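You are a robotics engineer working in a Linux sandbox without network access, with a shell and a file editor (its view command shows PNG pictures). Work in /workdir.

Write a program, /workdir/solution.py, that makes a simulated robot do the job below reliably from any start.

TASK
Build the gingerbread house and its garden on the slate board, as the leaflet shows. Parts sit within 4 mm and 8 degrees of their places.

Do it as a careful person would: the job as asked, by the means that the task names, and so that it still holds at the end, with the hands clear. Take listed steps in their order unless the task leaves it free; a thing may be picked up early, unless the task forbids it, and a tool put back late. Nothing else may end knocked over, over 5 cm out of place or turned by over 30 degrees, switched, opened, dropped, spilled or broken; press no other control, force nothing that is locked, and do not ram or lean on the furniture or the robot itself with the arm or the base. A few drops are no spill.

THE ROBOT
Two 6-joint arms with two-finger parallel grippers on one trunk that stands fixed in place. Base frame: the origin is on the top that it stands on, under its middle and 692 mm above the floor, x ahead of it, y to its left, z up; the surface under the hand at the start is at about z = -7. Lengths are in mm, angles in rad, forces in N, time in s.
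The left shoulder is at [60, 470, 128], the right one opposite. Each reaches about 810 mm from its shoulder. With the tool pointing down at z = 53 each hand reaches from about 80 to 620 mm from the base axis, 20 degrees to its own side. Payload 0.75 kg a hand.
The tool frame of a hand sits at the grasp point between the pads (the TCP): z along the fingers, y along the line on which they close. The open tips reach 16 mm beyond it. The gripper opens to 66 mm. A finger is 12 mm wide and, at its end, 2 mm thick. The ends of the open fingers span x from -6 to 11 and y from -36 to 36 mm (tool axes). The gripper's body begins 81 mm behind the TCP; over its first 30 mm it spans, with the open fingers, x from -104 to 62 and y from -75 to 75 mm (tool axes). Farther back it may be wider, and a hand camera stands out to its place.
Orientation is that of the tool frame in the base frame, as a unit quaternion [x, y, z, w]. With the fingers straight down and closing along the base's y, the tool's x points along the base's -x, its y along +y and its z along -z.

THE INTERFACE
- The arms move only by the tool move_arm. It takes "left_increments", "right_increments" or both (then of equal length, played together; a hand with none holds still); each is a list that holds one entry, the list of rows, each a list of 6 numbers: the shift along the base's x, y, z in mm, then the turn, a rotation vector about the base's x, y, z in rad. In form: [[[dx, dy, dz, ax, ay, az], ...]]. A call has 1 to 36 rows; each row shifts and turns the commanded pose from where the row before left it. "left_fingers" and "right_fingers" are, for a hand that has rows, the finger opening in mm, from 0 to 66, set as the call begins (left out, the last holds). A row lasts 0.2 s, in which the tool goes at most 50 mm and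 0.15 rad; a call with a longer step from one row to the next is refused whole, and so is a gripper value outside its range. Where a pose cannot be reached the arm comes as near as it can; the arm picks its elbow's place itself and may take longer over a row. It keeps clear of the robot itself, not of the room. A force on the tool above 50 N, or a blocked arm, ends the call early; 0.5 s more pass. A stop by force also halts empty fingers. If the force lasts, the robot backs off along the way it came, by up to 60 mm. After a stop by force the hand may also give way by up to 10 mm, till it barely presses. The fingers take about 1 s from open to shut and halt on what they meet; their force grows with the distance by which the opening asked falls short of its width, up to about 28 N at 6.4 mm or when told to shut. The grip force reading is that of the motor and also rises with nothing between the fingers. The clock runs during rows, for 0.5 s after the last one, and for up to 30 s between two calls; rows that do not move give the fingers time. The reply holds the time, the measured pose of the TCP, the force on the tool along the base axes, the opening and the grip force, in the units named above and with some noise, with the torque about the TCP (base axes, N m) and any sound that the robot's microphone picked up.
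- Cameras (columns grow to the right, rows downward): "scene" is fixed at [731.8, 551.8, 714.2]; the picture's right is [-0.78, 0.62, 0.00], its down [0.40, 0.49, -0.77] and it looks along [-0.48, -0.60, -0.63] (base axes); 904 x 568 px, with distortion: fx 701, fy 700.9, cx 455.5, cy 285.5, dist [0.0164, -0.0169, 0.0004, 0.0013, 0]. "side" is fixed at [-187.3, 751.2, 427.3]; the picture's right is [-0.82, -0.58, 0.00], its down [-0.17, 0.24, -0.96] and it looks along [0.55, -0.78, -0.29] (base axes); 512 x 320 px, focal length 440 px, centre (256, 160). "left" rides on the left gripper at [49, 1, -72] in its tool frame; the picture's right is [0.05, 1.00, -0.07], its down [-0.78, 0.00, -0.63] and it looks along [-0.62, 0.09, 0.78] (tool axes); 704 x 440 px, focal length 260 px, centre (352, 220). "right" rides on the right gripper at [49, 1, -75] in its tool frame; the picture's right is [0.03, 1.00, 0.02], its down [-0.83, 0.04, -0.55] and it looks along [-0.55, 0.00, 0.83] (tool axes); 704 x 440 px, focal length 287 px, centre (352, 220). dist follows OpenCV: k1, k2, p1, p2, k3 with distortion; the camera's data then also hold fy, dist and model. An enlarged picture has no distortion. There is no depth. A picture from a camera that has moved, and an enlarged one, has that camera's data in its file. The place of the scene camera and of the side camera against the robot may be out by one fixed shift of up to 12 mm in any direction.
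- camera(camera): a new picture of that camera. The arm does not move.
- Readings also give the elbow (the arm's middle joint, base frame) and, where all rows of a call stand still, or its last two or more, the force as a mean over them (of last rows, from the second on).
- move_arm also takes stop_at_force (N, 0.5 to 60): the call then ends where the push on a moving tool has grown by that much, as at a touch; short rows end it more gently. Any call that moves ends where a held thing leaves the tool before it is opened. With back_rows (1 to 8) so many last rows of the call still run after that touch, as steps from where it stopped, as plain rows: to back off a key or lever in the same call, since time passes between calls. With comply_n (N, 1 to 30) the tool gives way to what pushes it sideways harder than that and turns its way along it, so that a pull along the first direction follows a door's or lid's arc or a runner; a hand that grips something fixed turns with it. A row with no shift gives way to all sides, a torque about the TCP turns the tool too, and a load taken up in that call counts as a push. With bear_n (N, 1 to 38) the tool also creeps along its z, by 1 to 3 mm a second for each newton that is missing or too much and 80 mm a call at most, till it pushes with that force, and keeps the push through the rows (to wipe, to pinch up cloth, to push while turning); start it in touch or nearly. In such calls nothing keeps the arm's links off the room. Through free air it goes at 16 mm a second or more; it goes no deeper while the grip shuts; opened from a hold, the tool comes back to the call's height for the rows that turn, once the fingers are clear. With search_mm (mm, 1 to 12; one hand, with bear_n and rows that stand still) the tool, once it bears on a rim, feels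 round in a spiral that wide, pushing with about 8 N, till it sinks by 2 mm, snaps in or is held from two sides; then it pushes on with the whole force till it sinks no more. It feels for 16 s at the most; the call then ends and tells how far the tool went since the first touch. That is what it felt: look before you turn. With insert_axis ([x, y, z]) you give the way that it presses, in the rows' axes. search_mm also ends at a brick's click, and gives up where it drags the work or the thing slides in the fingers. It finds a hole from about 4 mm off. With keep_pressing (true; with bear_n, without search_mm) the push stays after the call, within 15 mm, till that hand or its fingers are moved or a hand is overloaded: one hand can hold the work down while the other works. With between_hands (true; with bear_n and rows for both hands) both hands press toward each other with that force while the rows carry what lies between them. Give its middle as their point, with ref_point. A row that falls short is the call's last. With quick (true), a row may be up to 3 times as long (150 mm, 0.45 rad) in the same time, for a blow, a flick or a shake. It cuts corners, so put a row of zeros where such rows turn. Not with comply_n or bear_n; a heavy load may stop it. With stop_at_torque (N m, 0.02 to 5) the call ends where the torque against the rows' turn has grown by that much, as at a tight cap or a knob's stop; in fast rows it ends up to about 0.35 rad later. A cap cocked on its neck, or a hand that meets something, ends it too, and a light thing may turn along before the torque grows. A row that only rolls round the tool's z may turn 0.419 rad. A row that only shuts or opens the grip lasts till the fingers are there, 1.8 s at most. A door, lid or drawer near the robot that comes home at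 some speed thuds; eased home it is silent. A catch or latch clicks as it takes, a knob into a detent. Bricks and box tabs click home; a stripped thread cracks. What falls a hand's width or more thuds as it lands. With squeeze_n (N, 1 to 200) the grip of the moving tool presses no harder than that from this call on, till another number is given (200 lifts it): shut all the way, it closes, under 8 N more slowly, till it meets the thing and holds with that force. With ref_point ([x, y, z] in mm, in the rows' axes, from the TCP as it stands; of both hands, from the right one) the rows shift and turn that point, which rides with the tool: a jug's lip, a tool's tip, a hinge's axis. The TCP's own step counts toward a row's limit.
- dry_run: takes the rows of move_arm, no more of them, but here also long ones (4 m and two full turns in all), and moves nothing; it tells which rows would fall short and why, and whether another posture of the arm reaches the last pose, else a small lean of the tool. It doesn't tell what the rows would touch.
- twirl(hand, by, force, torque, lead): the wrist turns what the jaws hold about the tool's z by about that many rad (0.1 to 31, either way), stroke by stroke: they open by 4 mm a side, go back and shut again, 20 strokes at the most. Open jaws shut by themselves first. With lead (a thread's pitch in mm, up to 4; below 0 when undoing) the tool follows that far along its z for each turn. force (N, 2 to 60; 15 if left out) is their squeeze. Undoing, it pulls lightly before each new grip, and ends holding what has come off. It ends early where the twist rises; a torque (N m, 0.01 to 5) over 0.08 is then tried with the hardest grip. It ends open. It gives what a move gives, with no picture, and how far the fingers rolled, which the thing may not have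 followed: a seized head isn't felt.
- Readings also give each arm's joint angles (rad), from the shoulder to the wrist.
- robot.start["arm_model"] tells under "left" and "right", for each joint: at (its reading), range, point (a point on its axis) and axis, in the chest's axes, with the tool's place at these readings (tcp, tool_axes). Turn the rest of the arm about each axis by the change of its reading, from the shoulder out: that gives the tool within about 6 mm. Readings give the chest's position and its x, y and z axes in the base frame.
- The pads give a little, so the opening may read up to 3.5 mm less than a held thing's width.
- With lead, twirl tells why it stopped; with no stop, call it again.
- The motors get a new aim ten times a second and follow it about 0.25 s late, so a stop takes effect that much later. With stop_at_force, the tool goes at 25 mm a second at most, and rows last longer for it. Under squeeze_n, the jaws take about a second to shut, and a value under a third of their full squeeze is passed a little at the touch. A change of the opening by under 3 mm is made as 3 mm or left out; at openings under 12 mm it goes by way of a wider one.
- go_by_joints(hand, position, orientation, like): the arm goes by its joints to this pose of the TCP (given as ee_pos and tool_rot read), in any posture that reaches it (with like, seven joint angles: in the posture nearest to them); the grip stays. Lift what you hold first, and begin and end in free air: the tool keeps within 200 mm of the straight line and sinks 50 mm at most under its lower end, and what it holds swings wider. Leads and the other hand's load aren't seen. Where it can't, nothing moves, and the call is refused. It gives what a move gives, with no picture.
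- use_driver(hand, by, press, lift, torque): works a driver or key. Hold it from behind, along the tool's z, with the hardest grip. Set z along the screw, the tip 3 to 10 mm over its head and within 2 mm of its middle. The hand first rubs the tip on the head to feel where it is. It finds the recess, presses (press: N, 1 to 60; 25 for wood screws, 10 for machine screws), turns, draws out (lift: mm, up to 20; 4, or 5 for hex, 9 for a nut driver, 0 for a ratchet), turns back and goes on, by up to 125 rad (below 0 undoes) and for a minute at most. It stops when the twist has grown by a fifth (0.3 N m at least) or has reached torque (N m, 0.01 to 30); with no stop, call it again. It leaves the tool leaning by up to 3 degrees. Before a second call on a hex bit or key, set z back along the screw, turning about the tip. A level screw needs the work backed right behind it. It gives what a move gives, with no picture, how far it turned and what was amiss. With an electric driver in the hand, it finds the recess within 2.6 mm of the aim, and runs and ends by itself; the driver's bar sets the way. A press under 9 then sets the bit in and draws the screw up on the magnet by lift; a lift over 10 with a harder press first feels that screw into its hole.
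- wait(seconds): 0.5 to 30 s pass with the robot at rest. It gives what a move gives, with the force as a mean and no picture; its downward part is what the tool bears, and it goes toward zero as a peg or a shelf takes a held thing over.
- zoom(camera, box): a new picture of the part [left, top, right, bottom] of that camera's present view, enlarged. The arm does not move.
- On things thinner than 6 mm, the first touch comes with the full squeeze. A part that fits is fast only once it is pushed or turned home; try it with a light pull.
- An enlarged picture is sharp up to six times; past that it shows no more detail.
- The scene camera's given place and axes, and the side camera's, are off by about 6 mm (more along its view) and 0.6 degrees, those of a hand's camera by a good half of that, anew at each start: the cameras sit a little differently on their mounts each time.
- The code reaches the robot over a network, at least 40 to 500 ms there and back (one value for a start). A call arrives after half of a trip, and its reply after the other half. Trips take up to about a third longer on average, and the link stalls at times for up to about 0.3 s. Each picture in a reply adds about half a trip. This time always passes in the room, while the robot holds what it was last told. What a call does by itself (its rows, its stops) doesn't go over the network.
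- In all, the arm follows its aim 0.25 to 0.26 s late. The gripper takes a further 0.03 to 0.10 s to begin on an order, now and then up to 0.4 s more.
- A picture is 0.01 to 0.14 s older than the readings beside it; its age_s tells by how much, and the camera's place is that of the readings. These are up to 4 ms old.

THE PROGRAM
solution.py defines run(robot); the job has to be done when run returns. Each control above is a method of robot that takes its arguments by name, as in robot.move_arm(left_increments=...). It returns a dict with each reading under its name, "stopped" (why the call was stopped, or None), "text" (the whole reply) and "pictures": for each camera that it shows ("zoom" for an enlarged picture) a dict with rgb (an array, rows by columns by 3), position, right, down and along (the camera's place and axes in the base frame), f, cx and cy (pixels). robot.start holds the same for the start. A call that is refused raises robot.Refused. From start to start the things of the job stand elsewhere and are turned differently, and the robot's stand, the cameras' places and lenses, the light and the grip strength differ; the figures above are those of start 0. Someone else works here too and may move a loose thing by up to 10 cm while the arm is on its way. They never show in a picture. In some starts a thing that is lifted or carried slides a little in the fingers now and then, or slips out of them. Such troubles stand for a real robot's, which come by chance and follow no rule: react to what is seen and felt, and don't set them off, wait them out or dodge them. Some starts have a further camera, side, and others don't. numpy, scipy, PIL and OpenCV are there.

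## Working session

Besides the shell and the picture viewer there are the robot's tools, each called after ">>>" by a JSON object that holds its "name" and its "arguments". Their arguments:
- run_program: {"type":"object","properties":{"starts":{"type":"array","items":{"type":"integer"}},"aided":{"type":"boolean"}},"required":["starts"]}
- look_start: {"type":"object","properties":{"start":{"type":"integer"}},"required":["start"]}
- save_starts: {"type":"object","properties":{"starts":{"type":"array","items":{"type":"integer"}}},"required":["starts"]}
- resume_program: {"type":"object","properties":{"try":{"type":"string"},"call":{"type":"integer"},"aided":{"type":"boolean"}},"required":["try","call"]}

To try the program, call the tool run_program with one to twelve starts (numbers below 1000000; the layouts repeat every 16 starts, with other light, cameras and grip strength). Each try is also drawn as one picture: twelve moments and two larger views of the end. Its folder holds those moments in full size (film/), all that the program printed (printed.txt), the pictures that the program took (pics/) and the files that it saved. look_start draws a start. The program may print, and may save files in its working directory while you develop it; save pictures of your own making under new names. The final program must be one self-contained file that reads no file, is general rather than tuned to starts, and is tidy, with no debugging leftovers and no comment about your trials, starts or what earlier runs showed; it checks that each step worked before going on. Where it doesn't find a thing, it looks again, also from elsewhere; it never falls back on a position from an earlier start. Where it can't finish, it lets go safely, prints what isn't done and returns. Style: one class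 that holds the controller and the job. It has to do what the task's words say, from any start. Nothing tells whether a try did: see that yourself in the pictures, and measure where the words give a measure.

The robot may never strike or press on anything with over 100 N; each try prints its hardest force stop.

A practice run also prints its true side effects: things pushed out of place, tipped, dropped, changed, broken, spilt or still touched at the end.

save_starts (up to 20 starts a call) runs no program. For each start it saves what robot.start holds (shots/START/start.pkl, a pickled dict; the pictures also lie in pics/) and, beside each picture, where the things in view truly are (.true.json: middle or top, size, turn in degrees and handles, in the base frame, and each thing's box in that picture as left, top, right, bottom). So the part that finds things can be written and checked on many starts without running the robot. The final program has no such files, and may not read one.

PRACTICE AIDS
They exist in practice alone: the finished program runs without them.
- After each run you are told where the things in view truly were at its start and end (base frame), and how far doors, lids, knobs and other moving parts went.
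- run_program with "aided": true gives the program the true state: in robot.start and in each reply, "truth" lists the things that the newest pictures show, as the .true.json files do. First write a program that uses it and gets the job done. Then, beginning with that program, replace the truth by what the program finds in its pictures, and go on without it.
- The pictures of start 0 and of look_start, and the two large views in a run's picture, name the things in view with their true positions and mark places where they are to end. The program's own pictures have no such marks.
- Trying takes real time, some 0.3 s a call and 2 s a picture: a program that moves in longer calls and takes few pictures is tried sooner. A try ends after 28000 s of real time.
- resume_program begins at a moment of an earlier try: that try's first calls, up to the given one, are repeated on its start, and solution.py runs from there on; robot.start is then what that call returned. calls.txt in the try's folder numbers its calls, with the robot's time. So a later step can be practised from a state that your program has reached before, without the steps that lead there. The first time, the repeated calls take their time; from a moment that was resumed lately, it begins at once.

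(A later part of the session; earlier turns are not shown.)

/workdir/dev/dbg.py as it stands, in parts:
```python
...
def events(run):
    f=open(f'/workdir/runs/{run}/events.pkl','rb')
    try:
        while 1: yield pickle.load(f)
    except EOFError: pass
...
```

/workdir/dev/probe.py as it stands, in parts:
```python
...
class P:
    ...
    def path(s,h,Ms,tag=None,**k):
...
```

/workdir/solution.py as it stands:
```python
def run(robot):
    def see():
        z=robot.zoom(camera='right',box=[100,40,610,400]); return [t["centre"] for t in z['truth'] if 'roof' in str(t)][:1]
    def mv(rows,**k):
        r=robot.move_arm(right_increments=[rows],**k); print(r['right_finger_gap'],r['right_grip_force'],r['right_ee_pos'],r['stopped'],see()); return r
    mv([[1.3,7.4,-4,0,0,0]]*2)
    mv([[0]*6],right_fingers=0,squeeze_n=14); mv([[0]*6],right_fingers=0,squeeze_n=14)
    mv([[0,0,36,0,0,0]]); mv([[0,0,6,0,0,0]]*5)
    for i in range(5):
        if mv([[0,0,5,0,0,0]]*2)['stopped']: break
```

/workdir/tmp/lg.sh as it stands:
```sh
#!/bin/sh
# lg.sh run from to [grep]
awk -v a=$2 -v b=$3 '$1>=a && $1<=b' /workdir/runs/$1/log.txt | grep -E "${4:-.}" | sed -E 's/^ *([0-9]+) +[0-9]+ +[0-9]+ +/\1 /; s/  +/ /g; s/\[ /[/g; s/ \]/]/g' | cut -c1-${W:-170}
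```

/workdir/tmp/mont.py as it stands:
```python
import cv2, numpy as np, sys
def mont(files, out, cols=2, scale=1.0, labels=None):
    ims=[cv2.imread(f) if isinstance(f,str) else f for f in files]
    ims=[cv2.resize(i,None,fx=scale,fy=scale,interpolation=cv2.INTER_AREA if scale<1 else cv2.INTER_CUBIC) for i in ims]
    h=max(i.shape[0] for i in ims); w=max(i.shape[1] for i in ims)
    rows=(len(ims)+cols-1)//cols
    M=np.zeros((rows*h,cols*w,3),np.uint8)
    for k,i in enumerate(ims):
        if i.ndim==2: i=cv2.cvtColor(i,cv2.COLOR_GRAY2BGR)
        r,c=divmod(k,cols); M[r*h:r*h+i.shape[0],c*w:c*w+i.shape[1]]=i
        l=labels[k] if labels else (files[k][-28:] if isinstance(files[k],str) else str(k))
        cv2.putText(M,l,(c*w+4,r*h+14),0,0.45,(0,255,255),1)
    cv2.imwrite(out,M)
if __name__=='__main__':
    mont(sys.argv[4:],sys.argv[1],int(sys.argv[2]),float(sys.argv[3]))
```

```bash
cd /workdir && cp dev/sol_023.py solution.py; sh tmp/lg.sh 025_start150 305 319 '.' | cut -c1-130; sh tmp/lg.sh 025_start158 600 700 'PLAN|TOLD|travel|make_way|DONE' | cut -c1-130;  sh tmp/lg.sh 025_start149 1040 1075 'INSPECT|fuse|JUMP' | cut -c1-170
```

```text
306 fuse sc89 ri88 le94 si90 | bo:357/0.97/0.1 fe:266/0.83/0.1 lo:252/0.87/0.1 up:401/0.94/1.4
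306 DONE upper tree half [-0.7 -0.9 0.6 0.1 -0.1 0.3] misfit 0.33
306 PLAN upper tree half -> upper 4.0 room 0 l0,79/70f end 18 0
307 travel left 25 gap 66.0 q [-0.85 0.95 0.82 -0.9 0.75 2.87]
308 fuse le84 | na:154/0.82/1.0 up:103/0.89/1.2
309 set_fingers left 1 gap 18.6
310 travel left 15 gap 18.6 q [-0.97 0.89 1.04 -1.53 0.39 1.74]
311 fuse le80 | up:39/0.82/0.9
312 grasp l [3.8 -7.6 -7.3] left [0.6 -0.5 3.2 0.1 0.2 0.2] P 0.6
313 grasp l [4.7 -22.7 -5.1] left [0.2 0.2 1.3 -0.2 0.3 0.1] P 2.1
314 settle l [1.6 -7.2 -1.4] left [1.5 2.7 -2.3 0.3 0.3 0.] P 2.0
315 settle l [1.5 2.7 -2.3] left [2.2 2.8 -5.4 0.6 -0.1 0.1] P -8.3
316 settle l [2.2 2.8 -5.4] left [1.5 1.3 -2.7 0.4 -0.2 -0.] P -5.8
317 settle l [1.5 1.3 -2.7] left [1. -0.3 5.3 -0.6 -0.2 0.1] P 1.0
317 TOLD Trouble: the fingers did not get round the upper tree half
318 back_off l [-1. 5.5 2.1] left [-0.3 -0.3 -1.3 0.3 -0.1 0.] P -9.3
319 back_off l [-2.6 12.6 3.6] left [0.4 0.3 -2.5 0.3 -0.1 -0.1] P -9.1
604 travel left 17 gap 6.1 q [-0.76 0.26 1.63 -0.81 1.23 -0.07]
605 travel right 25 gap 66.0 q [0.82 0.18 1.54 0.72 1.11 -0.32]
630 DONE roof panel [-0.3 -0.5 -0.3 -0.4 -0.1 -0.2] misfit 0.12
630 PLAN roof panel -> roof 2.6 room 0 l58,77/20f end 1 14
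631 travel left 15 gap 14.0 q [-0.76 -0.11 2.32 0.99 1.17 -0.31]
635 travel left 15 gap 17.7 q [0.28 0.17 1.71 -0.32 1.32 1.81]
643 TOLD Trouble: no clear way for the left arm
643 PLAN roof panel -> roof 3.0 room 0 l58,77/20f end 1 14
644 travel left 18 gap 6.2 q [-1.38 0.24 1.54 0.61 1.62 -0.97]
645 travel right 8 gap 66.0 q [0.72 0.48 1.16 0.91 1.34 -1.13]
670 DONE roof panel [-0.2 -0.3 0.6 0. 0.2 -0.2] misfit 0.17
670 PLAN candy stick -> candy 7.7 room 0 r0,9/0 l-30,10/-60f end 6 0
671 travel right 20 gap 66.0 q [0.87 0.41 1.77 -0.46 1.71 0.81]
674 travel right 12 gap 23.7 q [0.31 -0.04 2.26 0.04 0.95 0.18]
686 travel right 18 gap 11.1 q [0.88 0.43 1.07 0.33 1.2 2.34]
687 travel left 8 gap 14.2 q [-1.42 0.13 1.5 0.86 1.26 -0.31]
691 travel left 25 gap 24.1 q [-0.85 0.19 1.24 -0.21 1.25 -2.42]
692 TOLD Trouble: the candy stick has been moved
692 PLAN candy stick -> candy 6.6 room 0 r0,10/0 l-30,10/-60f end 6 0
693 travel right 13 gap 11.1 q [0.87 -0.03 1.56 0.26 1.34 2.42]
694 travel left 11 gap 24.1 q [-0.78 0.48 1.16 -1.17 1.19 -2.74]
698 travel left 12 gap 24.4 q [-1.08 0.36 1. -0.29 1.16 -2.61]
1041 fuse sc68 ri0 le41 si88 | wi:725/0.70/0.0 ro:558/0.25/0.0
1046 fuse sc65 ri0 le63 si83 | wi:865/0.71/0.0 ro:509/0.30/0.0
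1051 fuse sc0 ri0 le66 si83 | wi:490/0.77/0.0 ro:382/0.16/0.0
1056 fuse sc67 ri0 le75 si84 | wi:787/0.75/0.0 ro:564/0.23/0.0
1056 INSPECTED None False
1056 INSPECT roof panel roof panel False
1061 fuse sc0 ri97 le87 si0 | to:44/0.82/0.1 lo:4/1.00/0.2 up:28/1.00/0.2 si:38/0.68/0.1 ga:43/0.91/0.1 ga:25/0.96/0.2 ro:167/0.98/0.2 ro:250/0.23/0.2
1066 fuse sc0 ri98 le93 si0 | to:26/0.92/0.0 lo:81/0.93/0.1 up:23/0.91/0.1 si:30/0.97/0.1 ga:71/0.96/0.0 ga:80/0.88/0.1 ro:160/1.00/0.1 ro:267/0.33/0.1
1071 fuse sc0 ri98 le90 si94 | to:19/1.00/0.0 lo:89/0.91/0.1 up:48/0.73/0.1 si:30/0.97/0.0 ga:63/0.94/0.1 ga:39/0.97/0.1 ro:186/0.99/0.1 ro:256/0.33/0.1
```

```bash
cd /workdir && python3 - <<'EOF'
import sys; sys.path[:0]=['/workdir/dev']
from dbg import *
for e in events('025_start149'):
    if e['name']=='look' and e['n']>660:
        print(e['n'],e['shots']); [print(t) for t in e['truth'][:40] if 'roof' in str(t)][:1]; break
EOF
python3 tmp/mont.py tmp/m.png 3 0.5 $(ls runs/025_start149/v06[78]*.jpg | head -6); cat dev/probe_drop.py
```

```text
671 {'scene': 672, 'right': 673, 'left': 674, 'side': 675}
{'name': 'gingerbread roof panel', 'centre': [251.0, 218.0, 26.0], 'size': [136.0, 7.0, 86.0], 'yaw': 80.0, 'tilt': 90, 'foot_top_z': [22.0, 29.0]}
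{'name': 'gingerbread roof panel', 'centre': [348.0, -98.0, 108.0], 'size': [136.0, 7.0, 86.0], 'yaw': -163.0, 'tilt': 45, 'foot_top_z': [75.0, 140.0]}
import sys; sys.path.insert(0,'/workdir/dev')
from dbg import *
import dbg
def build(s):
    s.survey()
    for k,kind in enumerate(('toadstool','fence','lower tree half','side wall','gable')):
        part=[p for p in s.parts if p.kind==kind][0]; place=[p for p in s.places if p.kind==kind][0]
        plan=s.plan(place,part); arm,g=plan.chain[0]; s.say('PLAN',kind); s.grasp(arm,part,s.grips(part.shape).poses[g])
        a=s.tool(arm); d=(s.site(place)[:3,3]-a[:3,3])*(1,1,0)*(.75,.55,.3,.5,.9)[k]
        s.travel(arm,s.joints_for(arm,shift(d+50*Z)@a)); s.set_fingers(arm,18); s.remove(part)
    s.survey(); s.say('PLAN end'); s.dump('plan'); raise KeyError('done')
def run(robot):
    Dev.build=build; dbg.run(robot)
```

View /workdir/tmp/m.png

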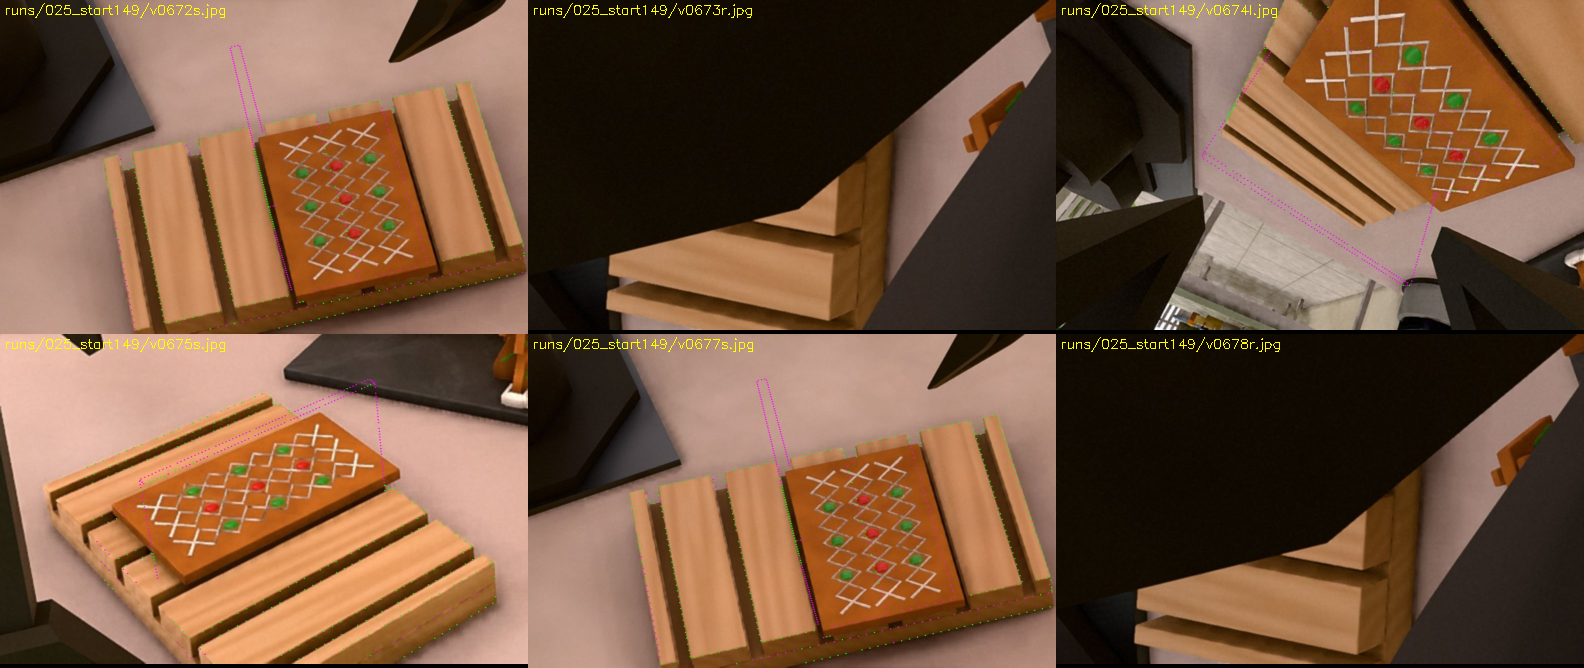

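```bash
cd /workdir && ls && wc -l src/*.py
```

```text
build.sh
dev
pics
runs
shots
solution.py
src
start0
tmp
   212 src/10_math.py
   209 src/20_shapes.py
   149 src/30_image.py
   217 src/40_state.py
   206 src/50_see.py
   283 src/60_find.py
   240 src/70_move.py
   138 src/80_plan.py
   184 src/85_look.py
   287 src/90_job.py
  2125 total
```

```bash
cd /workdir && cat src/85_look.py src/90_job.py
```

```text
    # ----------------------------------------------------------------------------------------- looking

    def overview(self):
        """Takes both hands along their stations over the table and gives the pictures."""
        pictures = []
        for x, y, z, heading, lean, roll in STATIONS:
            goals = []
            for arm in self.arms:
                angles = self.random.normal(np.radians((heading * arm.side, 180 + lean, roll * arm.side)), 0.04)
                tool = shift((x, y * arm.side, z)) @ turn(2, angles[0]) @ turn(1, angles[1]) @ turn(0, angles[2])
                goals.append((arm, solve_joints(inverse(arm.shoulder) @ tool)))
            if self.rooms and (not pictures or any(arm.held for arm in self.arms)):
                for arm, goal in goals:
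                    if self.clearance(arm, goal[None], alone=True) > BERTH:
                        self.travel(arm, goal)
                    if not arm.held:
                        self.set_fingers(arm, WIDE)
            else:
                self.play([(arm, self.rows_for(arm, self.paced(arm, [goal]))) for arm, goal in goals])
            pictures += [self.snap(arm.name) for arm in self.arms]
        return pictures

    def survey(self):
        """Finds the board, the racks, all parts and whatever stands in the way."""
        pictures, whole = self.overview(), self.snap("scene")
        if not (self.find_again(self.board, pictures) or self.find_board(pictures + [whole])):
            raise RuntimeError("the board was not found")
        for rack in self.racks:
            if not (self.find_again(rack, pictures) or self.find_rack(rack, pictures + [whole])):
                raise RuntimeError("the %s was not found" % rack.kind)
        self.fuse_each(pictures, [self.board] + self.racks)
        unread = [rack for rack in self.racks if not rack.studied]
        for rack in unread:
            self.read_rack(rack, rack.stock, self.best_views(pictures, rack, 4))
        for camera in self.cameras.values():
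            if not camera.sound:
                self.find_camera(camera)
        if whole.camera.sound:
            self.locate([whole])
            pictures.append(whole)
        if not (self.candy.arm or self.in_place(self.candy) or self.find_candy(pictures)):
            self.remove(self.candy)
        self.find_leaflet(pictures)
        self.find_rest(pictures)
        self.map_room(pictures)
        for rack in unread:
            self.study_rack(rack)
        self.surveyed = True

    def outline_points(self, thing):
        return carry(self.model(thing), thing.shape.edges[::max(1, len(thing.shape.edges) // 60), 0])

    def study_rack(self, rack):
        """Takes close views of a rack until it is sure which part stands in which slot."""
        arm, pictures, things = self.arms[int(self.middle(rack)[1] < 0)], [], [rack] + rack.stock
        while len(pictures) < 4:
            points = np.concatenate([self.outline_points(thing) for thing in things])
            self.travel(arm, *self.viewpoint(arm, points, self.pose(rack)[:3, 1] * 1.4, [rack.stock], pictures))
            pictures.append(self.snap(arm.name, points))
            self.fuse(pictures[-1:], [rack, self.board])
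            if len(pictures) > 1 and self.read_rack(rack, rack.stock, pictures) > 60:
                break
        self.fuse_each(pictures, things)
        for part in rack.stock:
            part.slot = Record(kind="slot", on=rack, pose=shift(part.seat[:3, 3] * (0, 1, 1)),
                               gates=(RACK_TOP - RACK_FLOOR,), play=IN_SLOT)
        rack.studied = True

    def seen(self, *things):
        """Whether the last look recognised these things, taken together."""
        shown = sum(thing.shown for thing in things)
        return shown >= 12 and self.matches(things) > 0.42 * shown

    def matches(self, things):
        return sum(thing.shown * thing.matched for thing in things)

    def look(self, names, points, subject=None):
        """Fits the things about these points to new pictures. The subject, a held part or a thing on the table is
        searched for if it matches poorly; any other thing that does so is noted as missed."""
        pictures = [self.snap(name, points) for name in names if self.cameras[name].sound]
        pictures = [picture for picture in pictures if picture]
        things = [thing for thing in self.things
                  if thing.shape.stuff.any() and self.distances(thing, points).min() < 60]
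        for thing in self.things:
            thing.shown = 0
        prior = self.state, self.covariance
        self.fuse(pictures, things)
        for thing in sorted(things, key=lambda thing: bool(thing.on)):
            if thing is subject or not thing.on:
                prior = self.follow_up(thing, things, pictures, prior)
        for thing in things:
            if thing.shown > 80:
                thing.missed = thing.matched < 0.3
        return pictures

    def follow_up(self, thing, things, pictures, prior):
        """Searches for a thing that seems to have been displaced, in those pictures that don't show it edge on,
        and keeps the find if the things then fit clearly better. Gives the prior for any further fit."""
        group, frame, seat = [thing] + self.riders(thing), self.pose(thing) @ shift(thing.pivot), thing.seat
        shown, matches = sum(other.shown for other in group), self.matches(things)
        if shown - self.matches(group) < max(18, 0.3 * shown):
            return prior
        views = [picture for picture in pictures if thing.shape.stuff[0] != GINGER
                 or abs(unit(self.middle(thing) - picture.pose[:3, 3]) @ frame[:3, 1]) > 0.25]
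        motion, score = self.search(group, views, frame, thing.play[1])
        if score < max(self.search(group, views, frame, np.zeros(6), 10)[1] + 0.12, 0.3):
            return prior
        before = self.state, self.covariance, [(other.shown, other.matched) for other in things]
        thing.seat = seat @ twist(self.state[thing.index]) @ inverse(frame) @ motion @ frame
        self.state, self.covariance = moved = prior[0].copy(), prior[1].copy()
        self.state[thing.index] = 0
        self.loosen(thing.index, thing.play[1] / 10)
        self.fuse(pictures, things)
        shown = sum(other.shown for other in group)
        if self.matches(things) - matches > max(18, 0.18 * shown) and self.matches(group) > 0.6 * shown:
            return moved
        thing.seat, self.state, self.covariance = seat, *before[:2]
        for other, result in zip(things, before[2]):
            other.shown, other.matched = result
        return prior

    def examine(self, arm, points, facing, groups, helpers=(), pictures=None):
        """Looks from up to three new places, until each group of things has been recognised."""
        pictures = [] if pictures is None else pictures
        for _ in range(3):
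            self.travel(arm, *self.viewpoint(arm, points, facing, groups, pictures))
            self.set_fingers(arm, WIDE)
            pictures += self.look(helpers or [arm.name], points, groups[0][0])
            if all(self.seen(*group) for group in groups):
                return True
        return False

    def misfit(self, part, pose):
        """How far the part is from this pose, either way round, in units of what is allowed."""
        middle = shift(part.shape.middle * self.scale)
        steps = step_between(pose @ turn(2, np.array([0, np.pi])) @ middle, self.pose(part) @ middle)
        if part is self.candy:
            steps[:, 3:] = np.cross(pose[:3, 0], self.pose(part)[:3, 0])
        return max(length(steps[0, :3]) / 4, length(steps[:, 3:]).min() / np.radians(8))

    def in_place(self, part):
        return among(part.place, self.places) and not part.astray

    def doubtful(self):
        """The parts that count as placed, but no longer seem to sit well."""
        return [part for part in self.parts if self.in_place(part) and not self.covered(part)
                and (part.missed or self.misfit(part, self.site(part.place)) > TOLERATED)]

    def covered(self, part):
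        """Whether a part of a later step sits on this one."""
        later = [other for other in self.parts if self.in_place(other) and other.place.step > part.place.step]
        return any(self.distances(part, carry(self.model(other), other.shape.edges[:, 0])).min() < 3 for other in later)

    def inspect(self, part, place):
        """Looks afresh from two sides whether the part is at this place, and how it sits there."""
        site, pictures = self.site(place), []
        self.note_placed(part, place)
        self.loosen(part.index, 2 * IN_PLACE[0])
        arm = min(self.arms, key=lambda arm: (bool(arm.held), length(self.tool(arm)[:3, 3] - site[:3, 3])))
        points = self.outline_points(part)
        if sum(self.examine(arm, points, site[:3, 1], [[part]], self.cameras, pictures) for _ in range(2)):
            part.astray, part.missed = self.misfit(part, site) > TOLERATED, False
        else:
            self.remove(part)

    def seek(self, part):
        """Looks for a lost biscuit in its slot and in the places that are open to it."""
        for place in [part.slot] + [place for place in self.due_places() if place.kind == part.kind]:
            if not self.knows(part):
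                self.inspect(part, place)
        if not self.knows(part):
            self.surveyed = False
            raise RuntimeError("a %s is lost" % part.kind)

    def review(self):
        """Looks over the whole board with each hand."""
        parts, pictures = self.riders(self.board), []
        for part in parts:
            self.loosen(part.index, IN_PLACE[0])
        for arm, facing in zip(self.arms, self.pose(self.board)[:3, :2].T):
            self.examine(arm, np.array([self.middle(part) for part in parts]), facing, [[self.board] + parts],
                         self.cameras, pictures)
        self.reviewed = True

    # ----------------------------------------------------------------------------------------- the job

    def grasp(self, arm, part, grip):
        """Takes hold of the part, where it stands or from the other hand."""
        def tool_at(back):
            return self.pose(part) @ grip @ shift(-back * Z)

        if not self.examine(arm, self.outline_points(part), self.pose(part)[:3, 1], [[part]]):
            self.surveyed = False
            raise RuntimeError("the %s is not where it was" % part.kind)
        self.set_fingers(arm, self.opening(part))
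        giver, holder, lift = part.arm, part.on, shift(self.lift_height(part) * Z)
        self.approach(arm, [tool_at(STANDOFF), tool_at(0), lift @ tool_at(0)], meeting=bool(giver))
        self.look([arm.name], self.outline_points(part), part)
        company = [holder] + self.riders(holder) if holder else []
        if not (self.seen(part) or self.seen(*company)) or self.miss(arm, tool_at(STANDOFF)) > 25:
            raise RuntimeError("the %s has been moved" % part.kind)
        self.steer(arm, tool_at(STANDOFF - 10))
        self.settle(arm, tool_at(STANDOFF - 12), (4, 2, 6))
        self.steer(arm, tool_at(8))
        if part is self.candy:
            self.settle(arm, tool_at(5), (2, 1.2, 1.5))
            if not self.lower(arm, tool_at, 5, 0):
                self.steer(arm, self.tool(arm) @ shift(-Z), True)
        else:
            self.settle(arm, tool_at(0), (2, 0.8, 1.5))
            if self.miss(arm, tool_at(0)) > 5:
                raise RuntimeError("the fingers did not get round the %s" % part.kind)
        self.set_fingers(arm, 0)
        if abs(arm.gap - 2 * part.shape.high[1] * self.scale) > 3.5:
            raise RuntimeError("the fingers missed the %s" % part.kind)
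        lifted = lift @ self.tool(arm)
        self.note_held(arm, part, grip)
        if giver:
            self.withdraw(giver, part)
        else:
            self.steer(arm, shift(6 * Z) @ self.tool(arm), True)
            self.steer(arm, lifted)
        if holder:
            self.loosen(holder.index, 3 * NUDGED)

    def note_held(self, arm, part, grip):
        """The fingers have squared the part up between them, and left it as it was in their plane."""
        pivot = carry(inverse(self.pose(part)) @ self.tool(arm), PAD) * (1, 0, 1)
        slip = step_between(np.eye(4), shift(-pivot) @ grip @ inverse(self.tool(arm)) @ self.pose(part) @ shift(pivot))
        pose = self.tool(arm) @ inverse(grip) @ shift(pivot) @ twist(slip * (1, 0, 1, 0, 1, 0)) @ shift(-pivot)
        self.put(part, pose, IN_HAND, arm=arm, pivot=pivot)

    def note_placed(self, part, place):
        self.put(part, self.site(place), place.play, on=place.on)
        part.place, part.astray = place, False

    def miss(self, arm, tool):
        return length(step_between(self.tool(arm), tool)[:3])

    def withdraw(self, arm, part):
        self.set_fingers(arm, self.opening(part) - 4)
        start = self.tool(arm)
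        for back in (8, STANDOFF):
            self.steer(arm, self.retreat(start, back, part.place))

    def set_down(self, arm, place, end):
        """Guides the held part into its place by sight, lets go of it there and looks how it sits."""
        part, watcher = arm.held, self.other(arm)
        groups = [[part], [place.on] + self.riders(place.on)] if place.on else [[part]]
        gates = [gate * self.scale - end[2, 3] for gate in place.gates] or [4]

        def tool_at(level):
            return shift(level * Z) @ self.site(place) @ end @ inverse(self.pose(part)) @ self.tool(arm)

        def height():
            return self.middle(part)[2] - carry(self.site(place) @ end, part.shape.middle * self.scale)[2]

        def scene():
            points = self.outline_points(part)
            return np.r_[points, carry(self.site(place) @ inverse(self.pose(part)), points)]

        def check():
            self.loosen(part.index, IN_HAND[0] / 3)
            self.look(self.cameras, scene())
            if not all(self.seen(*group) for group in groups) or self.miss(arm, tool_at(height())) > 15:
                raise RuntimeError("the %s or its place has moved" % part.kind)

        def passes(gate):
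            if not self.lower(arm, tool_at, gate + 1, max(gate - 6, 1)):
                return False
            if gate > gates[-1]:
                check()
            return height() < gate - 1.5

        stages = [tool_at(level) for level in (gates[0] + 26, gates[0] / 2, 0)]
        arm.claim = self.approach(arm, stages + [self.retreat(stages[-1], STANDOFF, place)])
        if watcher.held:
            check()
        elif not self.examine(watcher, scene(), self.site(place)[:3, 1], groups, self.cameras):
            self.surveyed = self.seen(*groups[-1])
            raise RuntimeError("the %s and its place were not both seen" % part.kind)
        arm.claim = arm.claim[:0]
        if self.miss(arm, tool_at(gates[0] + 26)) > 25:
            raise RuntimeError("the %s or its place has moved" % part.kind)
        self.steer(arm, tool_at(gates[0] + 17))
        self.steer(arm, tool_at(gates[0] + 10))
        for gate, floor in zip(gates, [gate + 8 for gate in gates[1:]] + [3]):
            for attempt in range(4):
                self.steer(arm, tool_at(gate + 4), gate < gates[0])
                check()
                if (attempt or gate == gates[0]) and among(place, self.places) and self.doubtful():
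                    raise RuntimeError("a part that was in its place has shifted")
                self.settle(arm, tool_at(gate + 3), (1.5, 1, 2.5), gate < gates[0])
                if passes(gate) or not place.gates:
                    break
                for thing in groups[-1]:
                    self.loosen(thing.index, thing.play[0] / 2 * self.seen(thing))
            else:
                raise RuntimeError("the %s did not go in" % part.kind)
            if gate - 8 > floor and not self.lower(arm, tool_at, gate - 6, floor, 2.5):
                raise RuntimeError("the %s stuck" % part.kind)
        for _ in range(3):
            self.lower(arm, tool_at, height(), 0)
            check()
            if height() < 1.5:
                break
        if height() > 3.5:
            raise RuntimeError("the %s did not go all the way down" % part.kind)
        self.note_placed(part, place)
        self.withdraw(arm, part)
        self.loosen(groups[-1][0].index, NUDGED)
        self.look(self.cameras, scene(), part)
        if self.in_place(part) and (part.shown < 40 or part.matched < 0.6):
            self.inspect(part, place)

    def carry_out(self, plan):
        """Takes a part from hand to hand and to its place. A grip that gives trouble is less liked from then on."""
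        part, grips = plan.part, self.grips(plan.part.shape)
        try:
            for arm, grip in plan.chain:
                if part.arm is self.other(arm):
                    self.travel(part.arm, self.meeting(part.arm, grips.poses[grip]))
                if part.arm is not arm:
                    self.grasp(arm, part, grips.poses[grip])
            self.set_down(arm, plan.place, plan.end)
        except RuntimeError:
            grips.costs[grip] += 0.4
            raise

    def open_places(self):
        filled = [part.place for part in self.parts if self.in_place(part)]
        return [place for place in self.places if not among(place, filled)]

    def due_places(self):
        """The open places of the leaflet's first step that isn't done."""
        waiting = self.open_places()
        return [place for place in waiting if place.step == waiting[0].step]

    def bare_spots(self, part):
        """Poses of the part on the bare table, the nearest first."""
        spots = twist(self.random.uniform((120, -480, 0, 0, 0, -np.pi), (480, 480, 0, 0, 0, np.pi), (300, 6)))
        spots = [spot for spot in shift(self.table * Z) @ spots
                 if self.room_at(carry(spot, part.shape.rim[:, :3])).min() > 45 and self.gap_around(part, spot) > 35]
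        return sorted(spots, key=lambda spot: length(spot[:3, 3] - self.middle(part)))

    def places_aside(self, part):
        """Where the part can be put out of the way: its slot in the rack, or for the candy the bare table."""
        if part is not self.candy:
            return [part.slot]
        return [Record(kind="table", on=None, pose=spot, gates=(), play=LYING) for spot in self.bare_spots(part)[:4]]

    def candy_hinders(self, place):
        """Whether the candy stick lies at another part's place, or takes up a hand when that place is due."""
        if place.kind == self.candy.kind or not self.knows(self.candy):
            return False
        points = carry(inverse(self.site(place)), self.outline_points(self.candy))
        return bool(self.candy.arm) or shape_distance(self.shapes[place.kind], points).min() < 20

    def wanted_moves(self):
        """Lists of (place, part) to choose the next move from, the most urgent list first."""
        due = self.due_places()
        if any(self.candy_hinders(place) for place in due):
            yield [(place, self.candy) for place in self.places_aside(self.candy)]
        free = [part for part in self.parts if self.knows(part) and not self.in_place(part)]
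        moves = [(place, part) for place in due for part in free if place.kind == part.kind]
        yield [(place, part) for place, part in moves if part.place is place]
        moves = [(place, part) for place, part in moves if not among(place, [other.place for other in free])]
        yield [(place, part) for place, part in moves if part.arm]
        yield [(place, part) for part in free if part.arm for place in self.places_aside(part)]
        yield moves

    def next_plan(self):
        for moves in self.wanted_moves():
            for self.room in self.rooms:
                plan = min((self.plan(*move) for move in moves), key=lambda plan: plan.cost, default=None)
                if plan and np.isfinite(plan.cost):
                    return plan
        self.room, self.surveyed = self.rooms[0], False
        raise RuntimeError("no %s can be got at" % self.due_places()[0].kind)

    def back_off(self):
        """Takes both hands clear of whatever they are at, and notes a part that has left the fingers."""
        for arm in self.arms:
            arm.claim = arm.claim[:0]
            if arm.held and arm.gap < 2.5:
                self.remove(arm.held)
                self.surveyed = False
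            if not arm.held and arm.gap < OPENING - 5:
                self.set_fingers(arm, OPENING)
        for arm in sorted(self.arms, key=lambda arm: bool(arm.held)) if self.rooms else ():
            start = self.tool(arm)
            for way in (6, 20, 45, 70, 95, 120):
                goal = shift(way * Z) @ start if arm.held else start @ shift(-way * Z)
                q = self.joints_for(arm, goal)
                here, there = self.clearance(arm, np.array([arm.q, q]))
                if here > 12 or there < min(here, 0) - 4 or joint_room(q) < -0.05:
                    break
                self.steer(arm, goal, way < 10)

    def advance(self):
        """Looks again at whatever is in doubt, and then makes the next move."""
        if not self.surveyed or (self.knows(self.candy) and self.candy.missed and not self.candy.on):
            self.survey()
        for part in self.doubtful():
            self.inspect(part, part.place)
        for part in self.parts:
            if part is not self.candy and not self.knows(part):
                self.seek(part)
        if self.open_places():
            self.reviewed = False
            self.carry_out(self.next_plan())
        elif not self.reviewed:
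            self.review()

    def attempt(self, action, *arguments):
        """Runs the action, and tells whether it went without trouble."""
        try:
            action(*arguments)
        except (RuntimeError, ValueError, self.robot.Refused) as trouble:
            print("Trouble: %s" % trouble)
            return False
        return True

    def build(self):
        """Works through the leaflet; after a trouble it backs off and goes on from what it then finds."""
        calm, patience = True, 18
        for _ in range(60):
            calm = (calm or self.attempt(self.back_off)) and self.attempt(self.advance)
            if not calm:
                patience -= 1 if self.surveyed else 3
            if patience <= 0 or (self.reviewed and not self.open_places() and not self.doubtful()):
                break
        if not calm:
            self.attempt(self.back_off)

    def put_aside(self, arm):
        """Sets the held part down out of the way, by sight."""
        plan = min((self.plan(place, arm.held) for place in self.places_aside(arm.held)), key=lambda plan: plan.cost)
        if np.isfinite(plan.cost):
            self.carry_out(plan)

    def let_go(self, arm):
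        """Sets the held part down on the bare table, by touch."""
        part = arm.held
        tools = np.array(self.bare_spots(part)) @ inverse(self.pose(part)) @ self.tool(arm)
        tool = tools[self.strain(arm, np.array([tools, shift(40 * Z) @ tools]), finger_balls(OPENING)).argmin()]
        self.approach(arm, [shift(40 * Z) @ tool, tool])
        self.lower(arm, lambda level: shift(level * Z) @ tool, 40, 0)
        self.remove(part)
        self.withdraw(arm, part)

    def park(self, arm):
        home = self.joints_for(arm, shift((260, 330 * arm.side, 310)) @ turn(1, np.pi))
        self.travel(arm, home, *self.high_postures(arm, 6))

    def finish(self):
        """Puts down whatever is still held, takes the hands clear of the work and tells what isn't done."""
        for action, arm in itertools.product((self.put_aside, self.let_go), self.arms):
            if arm.held and not self.attempt(action, arm):
                self.attempt(self.back_off)
        for arm in self.arms if self.rooms else ():
            self.attempt(self.park, arm)
        missing = [place.kind for place in self.open_places()]
        print("Not done: " + ", ".join(missing) if missing else "All parts are in their places.")


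def run(robot):
    builder = Builder(robot)
    builder.build()
    builder.finish()
```

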